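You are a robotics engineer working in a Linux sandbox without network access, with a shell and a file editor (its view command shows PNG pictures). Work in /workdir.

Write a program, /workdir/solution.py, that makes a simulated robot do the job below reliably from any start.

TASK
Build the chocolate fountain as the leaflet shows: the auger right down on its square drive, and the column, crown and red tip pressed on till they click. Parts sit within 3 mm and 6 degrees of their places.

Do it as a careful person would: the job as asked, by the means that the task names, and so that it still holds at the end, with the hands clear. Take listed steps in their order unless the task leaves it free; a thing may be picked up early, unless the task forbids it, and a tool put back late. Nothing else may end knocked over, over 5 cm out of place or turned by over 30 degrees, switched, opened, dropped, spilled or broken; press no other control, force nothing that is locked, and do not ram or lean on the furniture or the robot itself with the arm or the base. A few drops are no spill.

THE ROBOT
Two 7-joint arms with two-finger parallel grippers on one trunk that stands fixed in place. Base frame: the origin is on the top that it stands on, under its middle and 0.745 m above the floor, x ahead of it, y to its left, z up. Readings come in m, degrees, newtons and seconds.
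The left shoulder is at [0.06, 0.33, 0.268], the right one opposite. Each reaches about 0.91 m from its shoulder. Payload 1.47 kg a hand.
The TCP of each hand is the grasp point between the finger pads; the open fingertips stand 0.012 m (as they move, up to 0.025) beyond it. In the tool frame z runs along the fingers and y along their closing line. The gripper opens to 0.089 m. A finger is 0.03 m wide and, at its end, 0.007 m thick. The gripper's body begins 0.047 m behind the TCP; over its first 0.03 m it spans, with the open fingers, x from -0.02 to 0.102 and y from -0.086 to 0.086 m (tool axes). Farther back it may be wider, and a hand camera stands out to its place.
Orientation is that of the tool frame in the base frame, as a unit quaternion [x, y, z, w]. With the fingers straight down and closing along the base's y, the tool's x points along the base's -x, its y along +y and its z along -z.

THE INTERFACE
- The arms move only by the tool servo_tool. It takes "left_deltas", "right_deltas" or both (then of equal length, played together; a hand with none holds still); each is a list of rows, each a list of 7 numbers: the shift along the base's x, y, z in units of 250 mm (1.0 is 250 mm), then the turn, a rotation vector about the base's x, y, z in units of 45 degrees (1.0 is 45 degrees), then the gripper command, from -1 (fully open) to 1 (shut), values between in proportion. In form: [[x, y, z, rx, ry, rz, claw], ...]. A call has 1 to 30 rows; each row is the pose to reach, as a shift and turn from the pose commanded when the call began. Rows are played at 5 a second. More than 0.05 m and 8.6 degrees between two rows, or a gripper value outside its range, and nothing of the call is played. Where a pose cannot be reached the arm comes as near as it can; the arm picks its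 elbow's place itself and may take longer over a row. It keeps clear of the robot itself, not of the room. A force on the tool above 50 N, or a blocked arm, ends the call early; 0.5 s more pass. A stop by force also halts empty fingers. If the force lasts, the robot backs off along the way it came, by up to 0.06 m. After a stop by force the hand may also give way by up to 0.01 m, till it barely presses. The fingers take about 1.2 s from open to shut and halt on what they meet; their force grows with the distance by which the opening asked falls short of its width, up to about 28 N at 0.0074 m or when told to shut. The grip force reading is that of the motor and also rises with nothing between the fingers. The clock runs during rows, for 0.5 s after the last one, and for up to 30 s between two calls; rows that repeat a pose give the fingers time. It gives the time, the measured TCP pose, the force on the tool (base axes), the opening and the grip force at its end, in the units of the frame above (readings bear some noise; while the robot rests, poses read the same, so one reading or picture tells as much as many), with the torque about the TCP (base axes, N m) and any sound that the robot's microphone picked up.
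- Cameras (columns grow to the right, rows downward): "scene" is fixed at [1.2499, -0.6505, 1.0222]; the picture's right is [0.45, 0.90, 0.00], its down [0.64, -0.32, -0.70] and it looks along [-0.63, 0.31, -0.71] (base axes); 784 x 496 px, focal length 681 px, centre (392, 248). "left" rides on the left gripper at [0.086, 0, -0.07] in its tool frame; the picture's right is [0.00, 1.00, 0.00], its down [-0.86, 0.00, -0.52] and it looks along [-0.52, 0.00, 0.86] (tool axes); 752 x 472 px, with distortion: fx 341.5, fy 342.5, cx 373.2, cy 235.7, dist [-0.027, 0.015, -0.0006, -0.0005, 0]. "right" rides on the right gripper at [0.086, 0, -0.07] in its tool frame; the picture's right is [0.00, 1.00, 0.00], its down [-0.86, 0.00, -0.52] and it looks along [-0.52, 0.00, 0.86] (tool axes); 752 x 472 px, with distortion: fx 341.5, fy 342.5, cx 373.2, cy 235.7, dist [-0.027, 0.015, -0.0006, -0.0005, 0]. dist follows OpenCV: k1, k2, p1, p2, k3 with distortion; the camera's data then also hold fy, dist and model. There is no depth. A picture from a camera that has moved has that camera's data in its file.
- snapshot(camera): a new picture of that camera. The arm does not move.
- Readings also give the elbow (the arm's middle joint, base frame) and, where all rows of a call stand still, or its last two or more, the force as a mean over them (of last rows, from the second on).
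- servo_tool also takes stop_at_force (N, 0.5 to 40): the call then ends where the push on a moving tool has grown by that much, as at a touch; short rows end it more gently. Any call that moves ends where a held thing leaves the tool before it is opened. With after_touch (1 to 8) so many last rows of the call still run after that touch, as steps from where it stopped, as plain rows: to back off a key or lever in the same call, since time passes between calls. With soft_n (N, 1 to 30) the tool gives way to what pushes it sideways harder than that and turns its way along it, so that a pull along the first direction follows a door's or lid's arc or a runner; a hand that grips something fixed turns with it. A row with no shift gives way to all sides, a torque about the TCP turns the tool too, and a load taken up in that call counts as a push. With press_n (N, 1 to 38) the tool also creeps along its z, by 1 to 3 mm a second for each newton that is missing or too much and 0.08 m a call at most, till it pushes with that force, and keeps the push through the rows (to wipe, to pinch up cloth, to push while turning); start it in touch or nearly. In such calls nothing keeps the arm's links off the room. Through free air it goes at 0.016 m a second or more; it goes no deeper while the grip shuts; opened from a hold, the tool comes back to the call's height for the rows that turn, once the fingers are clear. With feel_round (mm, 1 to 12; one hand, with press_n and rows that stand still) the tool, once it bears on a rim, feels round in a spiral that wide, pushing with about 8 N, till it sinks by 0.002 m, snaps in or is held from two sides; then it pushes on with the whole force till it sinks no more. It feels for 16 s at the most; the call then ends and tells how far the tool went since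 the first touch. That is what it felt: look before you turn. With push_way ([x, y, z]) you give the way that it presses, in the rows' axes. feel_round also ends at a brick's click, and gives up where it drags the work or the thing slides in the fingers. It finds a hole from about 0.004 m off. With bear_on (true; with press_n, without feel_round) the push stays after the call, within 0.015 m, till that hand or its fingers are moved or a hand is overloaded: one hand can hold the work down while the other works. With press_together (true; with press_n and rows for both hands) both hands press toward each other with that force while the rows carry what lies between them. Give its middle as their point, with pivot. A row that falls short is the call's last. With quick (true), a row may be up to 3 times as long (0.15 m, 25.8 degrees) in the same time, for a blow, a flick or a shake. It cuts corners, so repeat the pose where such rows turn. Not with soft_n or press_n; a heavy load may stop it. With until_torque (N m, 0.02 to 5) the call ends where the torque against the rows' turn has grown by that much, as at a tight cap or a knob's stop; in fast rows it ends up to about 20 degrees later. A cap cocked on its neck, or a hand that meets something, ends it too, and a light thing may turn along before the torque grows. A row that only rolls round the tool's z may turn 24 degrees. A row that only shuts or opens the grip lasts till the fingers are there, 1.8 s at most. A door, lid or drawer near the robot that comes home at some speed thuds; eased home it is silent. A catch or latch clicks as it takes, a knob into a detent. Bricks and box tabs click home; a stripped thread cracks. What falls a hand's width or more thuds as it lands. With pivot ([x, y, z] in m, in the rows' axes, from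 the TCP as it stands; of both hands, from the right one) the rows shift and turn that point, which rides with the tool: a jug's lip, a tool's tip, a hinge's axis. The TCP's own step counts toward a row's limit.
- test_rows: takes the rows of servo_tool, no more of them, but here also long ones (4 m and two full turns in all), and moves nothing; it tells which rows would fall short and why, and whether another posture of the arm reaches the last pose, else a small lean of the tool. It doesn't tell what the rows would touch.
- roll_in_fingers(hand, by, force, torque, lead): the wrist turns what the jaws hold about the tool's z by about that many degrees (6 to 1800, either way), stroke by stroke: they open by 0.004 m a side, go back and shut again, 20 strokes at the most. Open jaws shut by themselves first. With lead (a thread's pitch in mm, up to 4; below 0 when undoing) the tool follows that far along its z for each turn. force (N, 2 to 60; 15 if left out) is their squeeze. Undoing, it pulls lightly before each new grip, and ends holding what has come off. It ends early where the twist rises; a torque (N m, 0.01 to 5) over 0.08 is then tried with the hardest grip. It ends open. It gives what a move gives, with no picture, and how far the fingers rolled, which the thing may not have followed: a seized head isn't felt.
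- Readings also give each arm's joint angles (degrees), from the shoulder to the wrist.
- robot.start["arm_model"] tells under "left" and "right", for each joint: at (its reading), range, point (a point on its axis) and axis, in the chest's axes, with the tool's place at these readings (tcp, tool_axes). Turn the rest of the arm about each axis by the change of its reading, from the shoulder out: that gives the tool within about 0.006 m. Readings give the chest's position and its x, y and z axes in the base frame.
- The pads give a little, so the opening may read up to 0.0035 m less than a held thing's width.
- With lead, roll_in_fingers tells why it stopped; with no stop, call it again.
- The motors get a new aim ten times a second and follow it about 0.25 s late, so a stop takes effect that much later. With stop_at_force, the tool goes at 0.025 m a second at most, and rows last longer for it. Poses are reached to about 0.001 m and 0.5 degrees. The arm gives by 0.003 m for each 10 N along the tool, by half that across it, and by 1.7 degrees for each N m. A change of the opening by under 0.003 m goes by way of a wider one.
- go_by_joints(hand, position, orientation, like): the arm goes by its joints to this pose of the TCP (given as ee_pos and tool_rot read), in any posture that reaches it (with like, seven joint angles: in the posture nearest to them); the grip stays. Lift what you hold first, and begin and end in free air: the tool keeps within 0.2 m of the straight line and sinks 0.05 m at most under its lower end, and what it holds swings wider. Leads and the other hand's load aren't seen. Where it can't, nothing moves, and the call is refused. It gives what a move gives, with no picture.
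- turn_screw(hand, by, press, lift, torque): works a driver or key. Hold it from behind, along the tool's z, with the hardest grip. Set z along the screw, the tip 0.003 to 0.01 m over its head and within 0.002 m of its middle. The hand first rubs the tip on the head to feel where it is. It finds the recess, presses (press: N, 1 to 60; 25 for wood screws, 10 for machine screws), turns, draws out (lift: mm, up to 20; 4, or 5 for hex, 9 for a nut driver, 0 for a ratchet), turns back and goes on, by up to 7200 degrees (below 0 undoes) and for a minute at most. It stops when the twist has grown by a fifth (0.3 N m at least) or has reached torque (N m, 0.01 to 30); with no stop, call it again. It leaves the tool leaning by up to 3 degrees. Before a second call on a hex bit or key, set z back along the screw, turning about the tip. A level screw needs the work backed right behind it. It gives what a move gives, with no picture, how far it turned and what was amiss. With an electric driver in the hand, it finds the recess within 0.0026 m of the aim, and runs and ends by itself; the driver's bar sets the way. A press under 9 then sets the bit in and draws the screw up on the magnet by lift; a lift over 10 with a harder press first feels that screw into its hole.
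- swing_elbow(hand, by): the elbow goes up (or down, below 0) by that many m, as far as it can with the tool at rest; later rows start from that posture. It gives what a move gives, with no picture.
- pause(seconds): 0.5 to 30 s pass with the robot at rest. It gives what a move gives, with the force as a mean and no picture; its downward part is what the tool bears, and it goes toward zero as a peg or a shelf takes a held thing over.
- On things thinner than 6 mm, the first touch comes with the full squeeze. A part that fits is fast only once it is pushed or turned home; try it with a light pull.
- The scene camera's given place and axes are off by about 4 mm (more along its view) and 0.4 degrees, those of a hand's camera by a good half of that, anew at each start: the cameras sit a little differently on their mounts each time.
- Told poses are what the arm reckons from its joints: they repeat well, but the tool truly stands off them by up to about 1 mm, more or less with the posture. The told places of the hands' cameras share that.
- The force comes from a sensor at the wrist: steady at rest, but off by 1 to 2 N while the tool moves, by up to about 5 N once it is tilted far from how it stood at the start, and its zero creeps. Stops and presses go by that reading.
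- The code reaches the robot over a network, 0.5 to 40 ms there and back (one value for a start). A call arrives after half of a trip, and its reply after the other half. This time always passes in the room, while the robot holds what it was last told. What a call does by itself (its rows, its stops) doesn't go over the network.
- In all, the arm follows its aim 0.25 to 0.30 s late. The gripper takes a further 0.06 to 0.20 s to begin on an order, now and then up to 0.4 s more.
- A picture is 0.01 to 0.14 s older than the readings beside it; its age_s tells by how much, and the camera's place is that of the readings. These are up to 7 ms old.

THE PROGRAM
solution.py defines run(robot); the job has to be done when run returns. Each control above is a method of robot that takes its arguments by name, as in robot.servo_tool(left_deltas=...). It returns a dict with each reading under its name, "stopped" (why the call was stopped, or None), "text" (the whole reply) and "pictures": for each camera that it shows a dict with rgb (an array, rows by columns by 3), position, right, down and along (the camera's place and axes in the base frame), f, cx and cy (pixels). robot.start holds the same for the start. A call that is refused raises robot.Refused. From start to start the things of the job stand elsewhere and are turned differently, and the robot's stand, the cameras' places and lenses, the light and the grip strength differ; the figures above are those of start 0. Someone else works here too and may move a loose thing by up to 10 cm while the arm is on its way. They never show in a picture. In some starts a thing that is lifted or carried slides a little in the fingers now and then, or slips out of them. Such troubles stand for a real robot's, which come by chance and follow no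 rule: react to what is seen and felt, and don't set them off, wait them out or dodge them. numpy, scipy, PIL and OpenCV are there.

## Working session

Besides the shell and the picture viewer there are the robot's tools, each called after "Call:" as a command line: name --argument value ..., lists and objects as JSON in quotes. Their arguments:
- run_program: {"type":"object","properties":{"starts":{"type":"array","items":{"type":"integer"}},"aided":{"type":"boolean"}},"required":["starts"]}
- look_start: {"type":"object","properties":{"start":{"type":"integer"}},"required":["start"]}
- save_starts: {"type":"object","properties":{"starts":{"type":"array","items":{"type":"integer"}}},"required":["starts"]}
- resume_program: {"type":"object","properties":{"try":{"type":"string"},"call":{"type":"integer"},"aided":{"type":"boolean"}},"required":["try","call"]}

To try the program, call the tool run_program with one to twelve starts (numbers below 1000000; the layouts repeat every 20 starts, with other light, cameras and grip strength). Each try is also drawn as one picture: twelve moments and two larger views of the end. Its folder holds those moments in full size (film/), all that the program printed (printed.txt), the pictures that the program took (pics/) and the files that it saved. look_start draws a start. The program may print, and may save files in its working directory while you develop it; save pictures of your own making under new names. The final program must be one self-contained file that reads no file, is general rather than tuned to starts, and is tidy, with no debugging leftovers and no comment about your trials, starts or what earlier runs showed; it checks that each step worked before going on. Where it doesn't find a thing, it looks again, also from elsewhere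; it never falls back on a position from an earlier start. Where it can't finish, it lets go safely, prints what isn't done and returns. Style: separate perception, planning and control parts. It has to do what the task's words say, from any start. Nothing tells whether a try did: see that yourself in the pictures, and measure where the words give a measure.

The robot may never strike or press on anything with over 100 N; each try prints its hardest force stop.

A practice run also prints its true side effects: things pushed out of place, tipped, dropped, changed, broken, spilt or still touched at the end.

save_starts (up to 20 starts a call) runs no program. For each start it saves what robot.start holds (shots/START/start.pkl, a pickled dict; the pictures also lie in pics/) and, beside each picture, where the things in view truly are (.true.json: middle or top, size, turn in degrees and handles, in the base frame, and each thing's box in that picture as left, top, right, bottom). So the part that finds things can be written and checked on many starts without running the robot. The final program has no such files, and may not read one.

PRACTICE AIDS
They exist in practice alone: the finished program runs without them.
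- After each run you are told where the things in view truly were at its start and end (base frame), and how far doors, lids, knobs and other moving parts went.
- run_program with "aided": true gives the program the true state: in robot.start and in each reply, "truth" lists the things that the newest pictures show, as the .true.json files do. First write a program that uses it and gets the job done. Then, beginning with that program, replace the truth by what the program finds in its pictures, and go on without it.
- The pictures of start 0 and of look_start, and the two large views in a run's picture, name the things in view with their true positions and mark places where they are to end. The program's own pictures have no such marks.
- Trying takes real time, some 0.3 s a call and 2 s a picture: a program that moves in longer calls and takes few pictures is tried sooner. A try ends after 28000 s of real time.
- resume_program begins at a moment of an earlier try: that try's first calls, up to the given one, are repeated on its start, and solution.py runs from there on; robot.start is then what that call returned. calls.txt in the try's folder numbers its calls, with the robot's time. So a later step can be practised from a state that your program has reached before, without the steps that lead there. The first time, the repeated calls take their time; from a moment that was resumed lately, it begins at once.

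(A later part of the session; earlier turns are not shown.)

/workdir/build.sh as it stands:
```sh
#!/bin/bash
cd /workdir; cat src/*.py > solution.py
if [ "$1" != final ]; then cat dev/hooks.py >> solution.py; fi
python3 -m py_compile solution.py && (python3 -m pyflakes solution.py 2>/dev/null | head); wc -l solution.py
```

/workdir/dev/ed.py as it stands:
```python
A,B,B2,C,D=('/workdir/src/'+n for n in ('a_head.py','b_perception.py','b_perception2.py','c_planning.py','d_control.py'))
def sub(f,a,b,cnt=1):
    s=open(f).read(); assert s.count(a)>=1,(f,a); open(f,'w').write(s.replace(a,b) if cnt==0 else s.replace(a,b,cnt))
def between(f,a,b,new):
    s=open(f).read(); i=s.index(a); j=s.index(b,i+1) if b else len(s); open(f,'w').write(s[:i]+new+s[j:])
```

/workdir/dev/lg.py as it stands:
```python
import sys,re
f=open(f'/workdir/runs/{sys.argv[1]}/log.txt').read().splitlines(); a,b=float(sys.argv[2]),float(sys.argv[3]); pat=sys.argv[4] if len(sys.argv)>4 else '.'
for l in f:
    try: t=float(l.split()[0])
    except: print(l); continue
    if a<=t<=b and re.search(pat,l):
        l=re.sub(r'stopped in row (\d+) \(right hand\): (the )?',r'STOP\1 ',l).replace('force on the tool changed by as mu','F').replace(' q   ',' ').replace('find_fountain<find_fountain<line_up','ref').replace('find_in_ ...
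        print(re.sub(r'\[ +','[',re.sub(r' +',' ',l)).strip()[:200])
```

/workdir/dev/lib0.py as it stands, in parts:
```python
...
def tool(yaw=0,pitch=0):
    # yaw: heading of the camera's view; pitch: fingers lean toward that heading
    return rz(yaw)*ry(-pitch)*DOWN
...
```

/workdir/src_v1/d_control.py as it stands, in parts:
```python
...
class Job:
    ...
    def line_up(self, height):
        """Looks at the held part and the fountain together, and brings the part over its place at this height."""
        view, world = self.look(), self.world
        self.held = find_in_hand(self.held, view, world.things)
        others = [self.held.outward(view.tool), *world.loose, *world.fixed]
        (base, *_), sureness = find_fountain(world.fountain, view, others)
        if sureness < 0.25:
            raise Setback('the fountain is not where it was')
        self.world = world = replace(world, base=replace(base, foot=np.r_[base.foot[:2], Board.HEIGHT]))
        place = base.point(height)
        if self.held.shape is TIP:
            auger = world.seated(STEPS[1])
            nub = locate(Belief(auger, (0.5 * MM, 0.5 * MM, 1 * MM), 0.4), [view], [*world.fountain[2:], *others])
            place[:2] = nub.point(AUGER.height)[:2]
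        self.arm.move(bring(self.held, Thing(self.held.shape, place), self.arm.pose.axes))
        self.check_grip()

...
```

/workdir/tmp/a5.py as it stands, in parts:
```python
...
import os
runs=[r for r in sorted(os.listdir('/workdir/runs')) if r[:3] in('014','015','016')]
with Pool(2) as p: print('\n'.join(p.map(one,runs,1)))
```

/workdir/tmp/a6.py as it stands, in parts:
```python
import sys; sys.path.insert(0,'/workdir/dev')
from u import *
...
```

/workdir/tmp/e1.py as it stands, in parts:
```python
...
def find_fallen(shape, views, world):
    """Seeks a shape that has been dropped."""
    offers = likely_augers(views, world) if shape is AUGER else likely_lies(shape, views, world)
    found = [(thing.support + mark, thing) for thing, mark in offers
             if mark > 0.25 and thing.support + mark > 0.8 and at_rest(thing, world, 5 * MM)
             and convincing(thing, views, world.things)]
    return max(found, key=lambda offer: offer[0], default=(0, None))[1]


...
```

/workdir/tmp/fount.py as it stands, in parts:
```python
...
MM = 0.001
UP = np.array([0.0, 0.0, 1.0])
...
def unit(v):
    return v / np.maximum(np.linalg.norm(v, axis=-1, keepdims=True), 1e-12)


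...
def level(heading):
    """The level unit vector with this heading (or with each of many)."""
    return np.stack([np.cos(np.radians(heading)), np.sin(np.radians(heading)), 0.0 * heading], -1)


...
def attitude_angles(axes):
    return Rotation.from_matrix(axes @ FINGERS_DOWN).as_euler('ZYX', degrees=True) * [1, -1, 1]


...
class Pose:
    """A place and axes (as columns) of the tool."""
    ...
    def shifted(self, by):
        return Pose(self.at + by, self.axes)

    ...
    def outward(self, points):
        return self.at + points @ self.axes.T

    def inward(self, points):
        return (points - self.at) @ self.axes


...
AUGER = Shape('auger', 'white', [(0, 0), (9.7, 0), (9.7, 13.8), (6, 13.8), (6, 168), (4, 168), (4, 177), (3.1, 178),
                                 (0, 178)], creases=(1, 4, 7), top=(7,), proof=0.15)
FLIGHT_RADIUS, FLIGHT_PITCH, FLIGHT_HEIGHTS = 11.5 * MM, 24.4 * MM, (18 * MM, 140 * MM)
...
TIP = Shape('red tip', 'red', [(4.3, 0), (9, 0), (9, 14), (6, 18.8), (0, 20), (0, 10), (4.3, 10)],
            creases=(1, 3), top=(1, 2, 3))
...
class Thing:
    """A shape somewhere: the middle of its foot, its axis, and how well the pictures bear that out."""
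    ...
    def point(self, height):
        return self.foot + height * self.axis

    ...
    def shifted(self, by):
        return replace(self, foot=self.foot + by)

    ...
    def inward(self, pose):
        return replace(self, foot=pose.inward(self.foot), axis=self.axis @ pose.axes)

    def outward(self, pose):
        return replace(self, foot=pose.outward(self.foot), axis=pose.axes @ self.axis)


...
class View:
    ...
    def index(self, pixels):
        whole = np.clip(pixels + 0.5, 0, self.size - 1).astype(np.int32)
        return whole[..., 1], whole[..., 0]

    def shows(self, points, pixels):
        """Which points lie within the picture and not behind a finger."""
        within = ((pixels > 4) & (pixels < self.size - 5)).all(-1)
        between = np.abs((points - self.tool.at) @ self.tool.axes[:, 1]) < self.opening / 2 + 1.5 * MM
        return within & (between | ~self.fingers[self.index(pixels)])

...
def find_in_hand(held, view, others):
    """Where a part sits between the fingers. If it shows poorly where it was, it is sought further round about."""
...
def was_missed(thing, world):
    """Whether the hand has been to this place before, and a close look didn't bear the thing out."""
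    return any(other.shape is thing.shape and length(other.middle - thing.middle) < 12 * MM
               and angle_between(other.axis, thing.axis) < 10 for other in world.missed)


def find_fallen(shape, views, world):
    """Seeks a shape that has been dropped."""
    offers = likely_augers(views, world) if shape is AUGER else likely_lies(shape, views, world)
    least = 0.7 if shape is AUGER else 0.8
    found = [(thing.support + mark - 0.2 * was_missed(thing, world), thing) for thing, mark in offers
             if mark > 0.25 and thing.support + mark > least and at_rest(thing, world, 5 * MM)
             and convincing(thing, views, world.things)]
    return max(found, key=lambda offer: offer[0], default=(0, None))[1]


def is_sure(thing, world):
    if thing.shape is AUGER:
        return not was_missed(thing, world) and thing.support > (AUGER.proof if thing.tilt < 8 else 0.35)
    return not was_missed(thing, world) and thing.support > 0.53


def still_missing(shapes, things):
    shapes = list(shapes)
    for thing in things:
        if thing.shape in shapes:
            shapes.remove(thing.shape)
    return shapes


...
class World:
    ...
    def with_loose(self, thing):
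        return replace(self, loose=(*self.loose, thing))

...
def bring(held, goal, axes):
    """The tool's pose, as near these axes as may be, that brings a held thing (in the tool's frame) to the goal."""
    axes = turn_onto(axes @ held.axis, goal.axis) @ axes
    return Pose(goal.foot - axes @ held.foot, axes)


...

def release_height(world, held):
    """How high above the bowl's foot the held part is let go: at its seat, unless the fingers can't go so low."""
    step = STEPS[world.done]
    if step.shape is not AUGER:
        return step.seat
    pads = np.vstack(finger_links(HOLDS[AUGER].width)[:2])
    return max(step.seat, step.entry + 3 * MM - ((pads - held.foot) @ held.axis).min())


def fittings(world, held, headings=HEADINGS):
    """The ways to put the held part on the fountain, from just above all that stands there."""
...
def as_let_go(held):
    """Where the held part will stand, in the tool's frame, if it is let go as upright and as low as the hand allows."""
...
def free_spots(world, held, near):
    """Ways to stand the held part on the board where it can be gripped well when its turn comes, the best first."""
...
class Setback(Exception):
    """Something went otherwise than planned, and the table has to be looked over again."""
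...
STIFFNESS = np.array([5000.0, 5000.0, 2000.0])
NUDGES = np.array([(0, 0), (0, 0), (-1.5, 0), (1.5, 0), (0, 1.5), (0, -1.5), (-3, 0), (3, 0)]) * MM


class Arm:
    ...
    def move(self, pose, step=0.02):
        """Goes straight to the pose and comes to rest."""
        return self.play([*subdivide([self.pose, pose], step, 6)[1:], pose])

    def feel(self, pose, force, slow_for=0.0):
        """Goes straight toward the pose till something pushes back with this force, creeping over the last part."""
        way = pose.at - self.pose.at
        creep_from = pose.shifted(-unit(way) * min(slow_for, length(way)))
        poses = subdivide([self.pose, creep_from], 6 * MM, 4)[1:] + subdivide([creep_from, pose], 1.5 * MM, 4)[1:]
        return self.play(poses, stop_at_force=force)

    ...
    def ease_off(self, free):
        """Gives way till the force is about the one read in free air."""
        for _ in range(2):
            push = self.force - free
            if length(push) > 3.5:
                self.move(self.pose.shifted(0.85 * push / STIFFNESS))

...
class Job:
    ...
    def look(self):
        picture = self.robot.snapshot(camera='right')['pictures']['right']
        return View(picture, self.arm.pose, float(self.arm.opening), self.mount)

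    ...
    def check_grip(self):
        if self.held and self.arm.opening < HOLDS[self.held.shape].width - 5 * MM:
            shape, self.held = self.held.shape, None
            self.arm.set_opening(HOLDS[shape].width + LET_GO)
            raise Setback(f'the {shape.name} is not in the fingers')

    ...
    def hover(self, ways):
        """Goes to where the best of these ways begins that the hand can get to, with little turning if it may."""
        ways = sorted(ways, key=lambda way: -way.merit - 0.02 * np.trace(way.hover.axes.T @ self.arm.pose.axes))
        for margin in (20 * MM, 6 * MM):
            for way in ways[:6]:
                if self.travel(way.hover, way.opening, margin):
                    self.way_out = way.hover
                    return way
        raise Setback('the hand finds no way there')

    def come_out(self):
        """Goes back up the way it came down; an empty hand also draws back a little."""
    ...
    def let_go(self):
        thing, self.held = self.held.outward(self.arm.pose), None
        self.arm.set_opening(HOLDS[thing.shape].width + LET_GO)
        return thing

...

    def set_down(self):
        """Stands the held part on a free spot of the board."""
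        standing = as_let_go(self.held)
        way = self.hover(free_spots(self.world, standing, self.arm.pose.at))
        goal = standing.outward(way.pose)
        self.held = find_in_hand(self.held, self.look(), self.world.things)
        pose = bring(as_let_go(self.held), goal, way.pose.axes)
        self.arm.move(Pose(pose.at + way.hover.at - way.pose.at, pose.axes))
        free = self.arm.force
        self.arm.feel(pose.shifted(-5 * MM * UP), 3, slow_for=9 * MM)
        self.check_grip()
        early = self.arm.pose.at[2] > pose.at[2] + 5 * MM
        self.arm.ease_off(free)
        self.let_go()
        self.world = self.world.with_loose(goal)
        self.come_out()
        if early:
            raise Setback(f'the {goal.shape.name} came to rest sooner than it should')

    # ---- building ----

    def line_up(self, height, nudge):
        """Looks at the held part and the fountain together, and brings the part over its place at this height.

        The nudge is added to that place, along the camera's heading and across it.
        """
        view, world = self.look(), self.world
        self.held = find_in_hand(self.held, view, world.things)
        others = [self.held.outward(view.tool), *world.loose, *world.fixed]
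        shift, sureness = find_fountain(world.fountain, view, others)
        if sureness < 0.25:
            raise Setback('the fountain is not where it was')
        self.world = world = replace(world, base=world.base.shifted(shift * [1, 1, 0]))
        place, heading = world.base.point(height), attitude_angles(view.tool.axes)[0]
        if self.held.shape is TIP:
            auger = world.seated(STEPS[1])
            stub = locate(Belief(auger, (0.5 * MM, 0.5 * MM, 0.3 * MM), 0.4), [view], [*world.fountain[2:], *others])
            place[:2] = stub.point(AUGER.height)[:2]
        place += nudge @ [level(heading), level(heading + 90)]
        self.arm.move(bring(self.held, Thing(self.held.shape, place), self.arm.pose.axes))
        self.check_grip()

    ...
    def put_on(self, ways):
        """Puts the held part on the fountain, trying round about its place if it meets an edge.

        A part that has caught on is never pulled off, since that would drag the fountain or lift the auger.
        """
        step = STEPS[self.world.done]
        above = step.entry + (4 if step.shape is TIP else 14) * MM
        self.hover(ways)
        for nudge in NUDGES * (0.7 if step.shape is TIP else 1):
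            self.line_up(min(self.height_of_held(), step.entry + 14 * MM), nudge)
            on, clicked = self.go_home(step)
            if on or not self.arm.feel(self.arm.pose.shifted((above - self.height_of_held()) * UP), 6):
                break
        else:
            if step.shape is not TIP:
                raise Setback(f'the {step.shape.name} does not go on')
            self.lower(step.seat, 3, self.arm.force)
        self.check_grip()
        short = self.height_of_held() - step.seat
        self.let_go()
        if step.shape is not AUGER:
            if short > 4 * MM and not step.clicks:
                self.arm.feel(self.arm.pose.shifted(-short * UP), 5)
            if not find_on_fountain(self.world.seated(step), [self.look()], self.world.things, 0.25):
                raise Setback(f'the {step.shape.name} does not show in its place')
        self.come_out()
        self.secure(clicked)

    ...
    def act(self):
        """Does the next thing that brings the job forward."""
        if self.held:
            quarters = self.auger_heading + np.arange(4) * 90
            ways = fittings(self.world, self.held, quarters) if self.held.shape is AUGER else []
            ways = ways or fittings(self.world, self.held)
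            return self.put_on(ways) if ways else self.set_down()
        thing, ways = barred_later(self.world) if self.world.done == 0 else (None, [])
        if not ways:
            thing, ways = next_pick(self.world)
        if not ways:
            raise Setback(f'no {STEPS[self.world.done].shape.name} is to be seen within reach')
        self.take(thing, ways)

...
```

View /workdir/tmp/o.png

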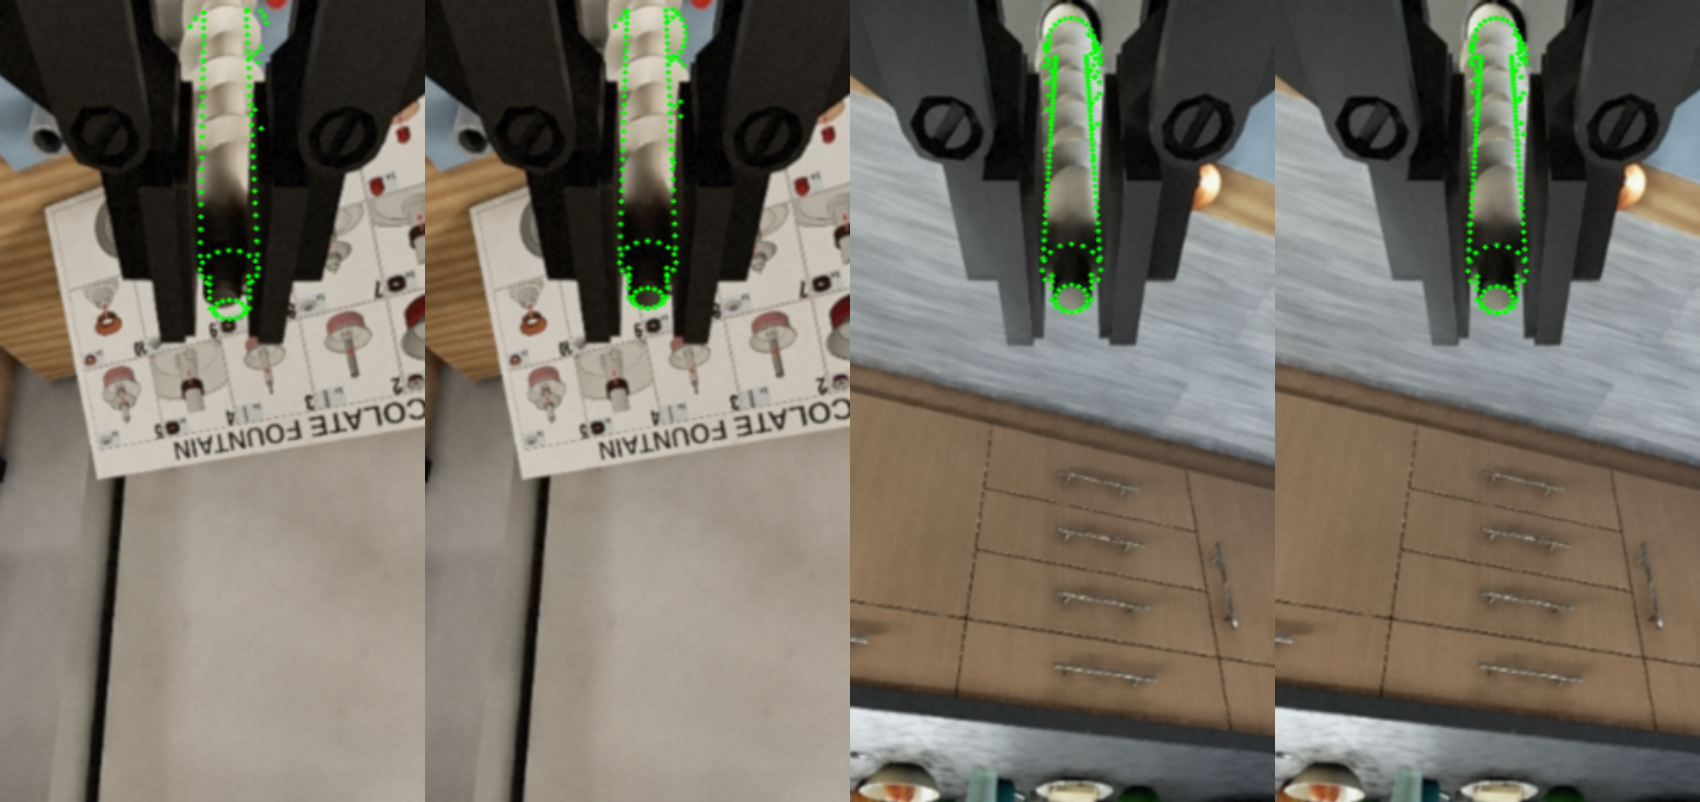

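```bash
cd /workdir && cat > tmp/e4.py <<'EOF'
import sys; sys.path.insert(0,'/workdir/dev')
from ed import *
sub(B,"""        between = np.abs((points - self.tool.at) @ self.tool.axes[:, 1]) < self.opening / 2 + 1.5 * MM
        return within & (between | ~self.fingers[self.index(pixels)])""","""        local = self.tool.inward(points)
        before_or_between = (local[..., 0] > 18 * MM) | (np.abs(local[..., 1]) < self.opening / 2 + 1.5 * MM)
        return within & (before_or_between | ~self.fingers[self.index(pixels)])""")
sub(D,"""NUDGES = np.array([(0, 0), (0, 0), (-1.5, 0), (1.5, 0), (0, 1.5), (0, -1.5), (-3, 0), (3, 0)]) * MM
""","")
sub(C,"def release_height(",'''def nudges(shape, axes):
    """Shifts with which to try one after another if a held part meets an edge, mostly along the pads."""
    sideways, step = unit(axes[:, 1] * [1, 1, 0]), {TIP: 1, AUGER: 4}.get(shape, 1.5) * MM
    steps = np.array([(0, 0), (0, 0), (-1, 0), (1, 0), (0, 1), (0, -1), (-2, 0), (2, 0)])
    return step * steps @ [np.cross(sideways, UP), sideways]


def release_height(''')
sub(D,'''brings the part over its place at this height.

        The nudge is added to that place, along the camera's heading and across it.
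        """''','''brings the part over its place at this height."""''')
sub(D,"place, heading = world.base.point(height), attitude_angles(view.tool.axes)[0]","place = world.base.point(height)")
sub(D,"""        place += nudge @ [level(heading), level(heading + 90)]
        self.arm.move(bring(self.held, Thing(self.held.shape, place), self.arm.pose.axes))""","""        self.arm.move(bring(self.held, Thing(self.held.shape, place + nudge), self.arm.pose.axes))""")
sub(D,"for nudge in NUDGES * (0.7 if step.shape is TIP else 1):","for nudge in nudges(step.shape, self.arm.pose.axes):")
between(D,"    def set_down(self):","    # ---- building ----",'''    def set_down(self):
        """Stands the held part on a free spot of the board, or the auger in its cup."""
        standing = as_let_go(self.held)
        way = self.hover(free_spots(self.world, standing, self.arm.pose.at))
        goal = standing.outward(way.pose)
        for tried, nudge in enumerate(nudges(AUGER, way.pose.axes) if goal.shape is AUGER else [0]):
            if tried:
                self.arm.feel(Pose(np.r_[self.arm.pose.at[:2], way.hover.at[2]], self.arm.pose.axes), 6)
            self.held = find_in_hand(self.held, self.look(), self.world.things)
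            pose = bring(as_let_go(self.held), goal.shifted(nudge), way.pose.axes)
            self.arm.move(Pose(pose.at + way.hover.at - way.pose.at, pose.axes))
            free = self.arm.force
            self.arm.feel(pose.shifted(-5 * MM * UP), 3, slow_for=9 * MM)
            self.check_grip()
            early = self.arm.pose.at[2] - pose.at[2]
            if early < 0.02:
                break
        self.arm.ease_off(free)
        self.let_go()
        self.world = self.world.with_loose(goal)
        self.come_out()
        if early > 5 * MM:
            raise Setback(f'the {goal.shape.name} came to rest sooner than it should')

''')
sub(D,"for way in ways[:6]:","for way in ways[:10]:")
sub(D,"""            quarters = self.auger_heading + np.arange(4) * 90
            ways = fittings(self.world, self.held, quarters) if self.held.shape is AUGER else []
            ways = ways or fittings(self.world, self.held)
""","""            ways = fittings(self.world, self.held)
            if self.held.shape is AUGER:
                square = fittings(self.world, self.held, self.auger_heading + np.arange(4) * 90)
                ways += [replace(way, merit=way.merit + 2) for way in square]
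""")
EOF
python tmp/e4.py; OMP_NUM_THREADS=1 python tmp/a6.py | tail -7 | cut -d'|' -f3;  OMP_NUM_THREADS=1 timeout 500 python tmp/a4.py
```

```text
 hand: new -8.3 s0.52 (-8.2 -8.3) old -8.6 s0.43 0.4s
 hand: new -0.8 s0.55 (-5.4 0.1) old -0.8 s0.57 0.3s
 hand: new 10.9 s0.39 (8.3 9.9) old -1.2 s0.38 0.3s
 hand: new -2.6 s0.50 (-2.5 -2.9) old -2.6 s0.52 0.3s
 hand: new -0.0 s0.33 (-12.4 17.6) old -0.2 s0.34 0.3s
 hand: new -0.8 s0.55 (-0.9 -1.4) old -0.6 s0.35 0.3s
 hand: new 0.3 s0.39 (0.6 0.2) old 0.3 s0.29 0.4s
015_start2025 15 true [0.334, -0.173, 0.021] t90  14s
    e[ 0. -2. -1.] t90 s0.53 streak 0.78 True
    e[ 3. -1. -1.] t90 s0.40 streak 0.77 True
    e[37.  9. -1.] t89 s0.36 streak 0.68 True
    in cup s-0.05 streak 0.24
016_start2025 22 true [0.656, -0.085, 0.041] t98  13s
    e[ 1. -1. -0.] t98 s0.56 streak 0.69 True
    e[ 0. -1. -0.] t82 s0.40 streak 0.70 True
    e[35. -6.  4.] t104 s0.35 streak 0.64 True
    in cup s0.03 streak 0.23
016_start2023 12 true [0.65, -0.178, 0.099] t0  13s
    e[ 1. -1. -0.] t0 s0.51 streak 0.59 True
    e[ 1. -0.  5.] t179 s0.33 streak 0.56 False
    e[ 40. 116. -27.] t137 s0.15 streak 0.62 True
    in cup s-0.09 streak 0.25
016_start2036 12 true [0.71, -0.104, 0.107] t16  10s
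    e[-1.  2.  0.] t17 s0.41 streak 0.49 True
    e[-3. -4. 20.] t163 s0.29 streak 0.51 True
    e[  1.   4. -10.] t163 s0.30 streak 0.47 True
    in cup s0.21 streak 0.42
013_start1000 23 true [0.718, -0.105, 0.106] t16  12s
    e[ 0. -4.  2.] t17 s0.51 streak 0.64 True
    e[ 0. -2. -5.] t164 s0.39 streak 0.61 True
    e[ -0. -12.  24.] t162 s0.35 streak 0.59 True
    in cup s0.19 streak 0.36
016_start117 12 true [0.333, -0.242, 0.021] t90  15s
    e[ 1. -0.  0.] t90 s0.58 streak 0.74 True
    e[ 1. -3. -0.] t91 s0.47 streak 0.75 True
    e[  3. -33.   0.] t90 s0.46 streak 0.65 True
    in cup s-0.08 streak 0.24
016_start2036 1 true [0.72, -0.085, 0.099] t0  11s
    e[ 1.  1. 13.] t6 s0.29 streak 0.57 True
    e[-2. -4.  4.] t171 s0.20 streak 0.61 True
    e[-14.  -7.  37.] t163 s0.13 streak 0.60 True
    in cup s0.35 streak 0.51
016_start2025 8 true [0.82, -0.085, 0.099] t0  13s
    e[-32. -16.  -8.] t64 s0.27 streak 0.51 True
    e[-23. -16. -14.] t116 s0.20 streak 0.58 True
    e[ -7.  -2. -22.] t62 s0.23 streak 0.55 True
    in cup s0.51 streak 0.59
```

```bash
cd /workdir && sed -i "s/in('014','015','016')/in('014','018')/" tmp/a5.py && OMP_NUM_THREADS=1 timeout 560 python tmp/a5.py
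```

```text
014_start60 in cup s0.42 streak 0.52 | alt e[ -8. -14.  15.] t13 s0.25 streak 0.60
014_start62 in cup s0.51 streak 0.61 | alt e[-1. -1.  4.] t3 s0.57 streak 0.63
014_start63 in cup s0.47 streak 0.58 | alt e[ 0. -0.  9.] t1 s0.48 streak 0.60
014_start66 in cup s0.40 streak 0.55 | alt e[-6. -4.  5.] t6 s0.30 streak 0.60
014_start67 in cup s0.41 streak 0.51 | alt e[-1.  0.  6.] t8 s0.36 streak 0.58
014_start68 in cup s0.36 streak 0.47 | alt e[-158.   39.  -16.] t142 s0.11 streak 0.56
014_start69 in cup s0.52 streak 0.57 | alt e[ 9.  5. 10.] t16 s0.30 streak 0.59
014_start71 in cup s0.38 streak 0.50 | alt e[-8. -7. 11.] t165 s0.23 streak 0.63
014_start73 in cup s0.52 streak 0.58 | alt e[-2. -2.  3.] t7 s0.53 streak 0.60
014_start74 in cup s0.38 streak 0.60 | alt e[-4. -5. 20.] t9 s0.29 streak 0.65
014_start75 in cup s0.49 streak 0.66 | alt e[1. 1. 0.] t1 s0.49 streak 0.67
014_start77 in cup s0.52 streak 0.55 | alt e[-2. -3. 20.] t26 s0.32 streak 0.60
018_start200 in cup s0.45 streak 0.55 | alt e[-3. -5.  9.] t11 s0.34 streak 0.63
018_start201 in cup s0.47 streak 0.50 | alt e[-11. -12.  31.] t32 s0.26 streak 0.54
018_start202 in cup s0.49 streak 0.48 | alt e[ 46. -93. -49.] t124 s0.26 streak 0.59
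018_start203 in cup s0.45 streak 0.50 | alt e[ 1.  1. 15.] t2 s0.46 streak 0.56
018_start204 in cup s0.47 streak 0.69 | alt e[1. 2. 2.] t1 s0.48 streak 0.69
018_start205 in cup s0.57 streak 0.58 | alt e[ 6.  3. 16.] t14 s0.32 streak 0.60
018_start206 in cup s0.41 streak 0.56 | alt e[-5. -5.  1.] t9 s0.32 streak 0.56
018_start207 in cup s0.43 streak 0.56 | alt e[-127.   98.  -96.] t91 s0.26 streak 0.67
018_start208 in cup s0.39 streak 0.54 | alt e[-5. -8.  9.] t9 s0.27 streak 0.66
018_start209 in cup s0.47 streak 0.49 | alt e[ 6.  2. 13.] t17 s0.27 streak 0.54
018_start210 in cup s0.48 streak 0.64 | alt e[ 0. -0.  6.] t1 s0.49 streak 0.65
018_start211 in cup s0.36 streak 0.43 | alt e[-564.  -26.  -49.] t124 s0.14 streak 0.51
```

```bash
cd /workdir && cat > tmp/e5.py <<'EOF'
import sys; sys.path.insert(0,'/workdir/dev')
from ed import *
sub(A,"top=(7,), proof=0.15)","top=(7,), proof=0.27)")
between(B2,"def is_sure(","def still_missing",'''def is_sure(thing, world):
    return thing.support > (0.35 if thing.shape is AUGER else 0.53) and not was_missed(thing, world)


''')
sub(B2,"    least = 0.7 if shape is AUGER else 0.8\n","")
sub(B2,"thing.support + mark > least","thing.support + mark > 0.8")
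EOF
python tmp/e5.py; ./build.sh; python dev/lg.py 018_start210 40 140 'column|SETBACK|HEARD' | cut -c1-180; for r in 200 204 205 209; do python dev/lg.py 018_start$r 0 600 'SETBACK|locate sight' | grep -B1 SETBACK | cut -c1-170; done
```

```text
2194 solution.py
53.9 #26 locate sight<take column@[226.3 -274.6 9.4] t1.0 s0.69 moved [2.1 -0.9 -0.7] 1.0deg
58.2 #29 locate sight<take column@[225.4 -275. 9.2] t0.8 s0.69 moved [-0.6 -0.3 -0.8] 0.8deg
62.8 #32 SETBACK the column is not in the fingers
80.0 #45 column@[222.3 -273.2 10. ] t0.0 s0.72
102.1 #51 locate sight<take column@[226.1 -273.4 9.3] t1.0 s0.68 moved [2.3 -0.5 -0.7] 1.0deg
106.5 #54 locate sight<take column@[223.5 -273.7 9.7] t0.1 s0.68 moved [-1.3 -0.1 -0.3] 0.1deg
113.3 #59 inhand column@[489.1 -255.5 106.2] t0.4 s0.72 moved [-0.1 -0.5 -0.1] 0.3deg
120.8 #62 feel<press<go_home [490.8 -254.8 228.8] [179.9 10.1 0.2] F [-0.5 -0.5 0.3] w29.6 foot[488.2 -255.6 63.6] STOP13 F HEARD snap
121.8 #64 locate find_on_fountain<find_on_fountain<put_on column@[488.8 -255.8 63.2] t0.1 s0.73 moved [-0.6 -0.6 -0.8] 0.1deg
121.8 #64 on fountain column True
234.2 #129 locate sight<take medium tier@[606.3 -88.8 9.3] t0.8 s0.13 moved [0.3 -1.2 -0.8] 0.8deg
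234.2 #129 SETBACK the medium tier is not where it was
135.9 #77 locate sight<take spacer@[158.2 -101.6 -0. ] t0.1 s0.20 moved [0.1 -0.1 -0. ] 0.1deg
135.9 #77 SETBACK the spacer is not where it was
282.0 #153 locate sight<take medium tier@[682.4 -97.6 11. ] t0.2 s0.22 moved [1.2 -1.5 1. ] 0.2deg
282.0 #153 SETBACK the medium tier is not where it was
343.2 #185 locate sight<take spacer@[459.4 -315.8 9.5] t0.3 s0.28 moved [7.9 2.3 -0.5] 0.3deg
343.2 #185 SETBACK the spacer is not where it was
```

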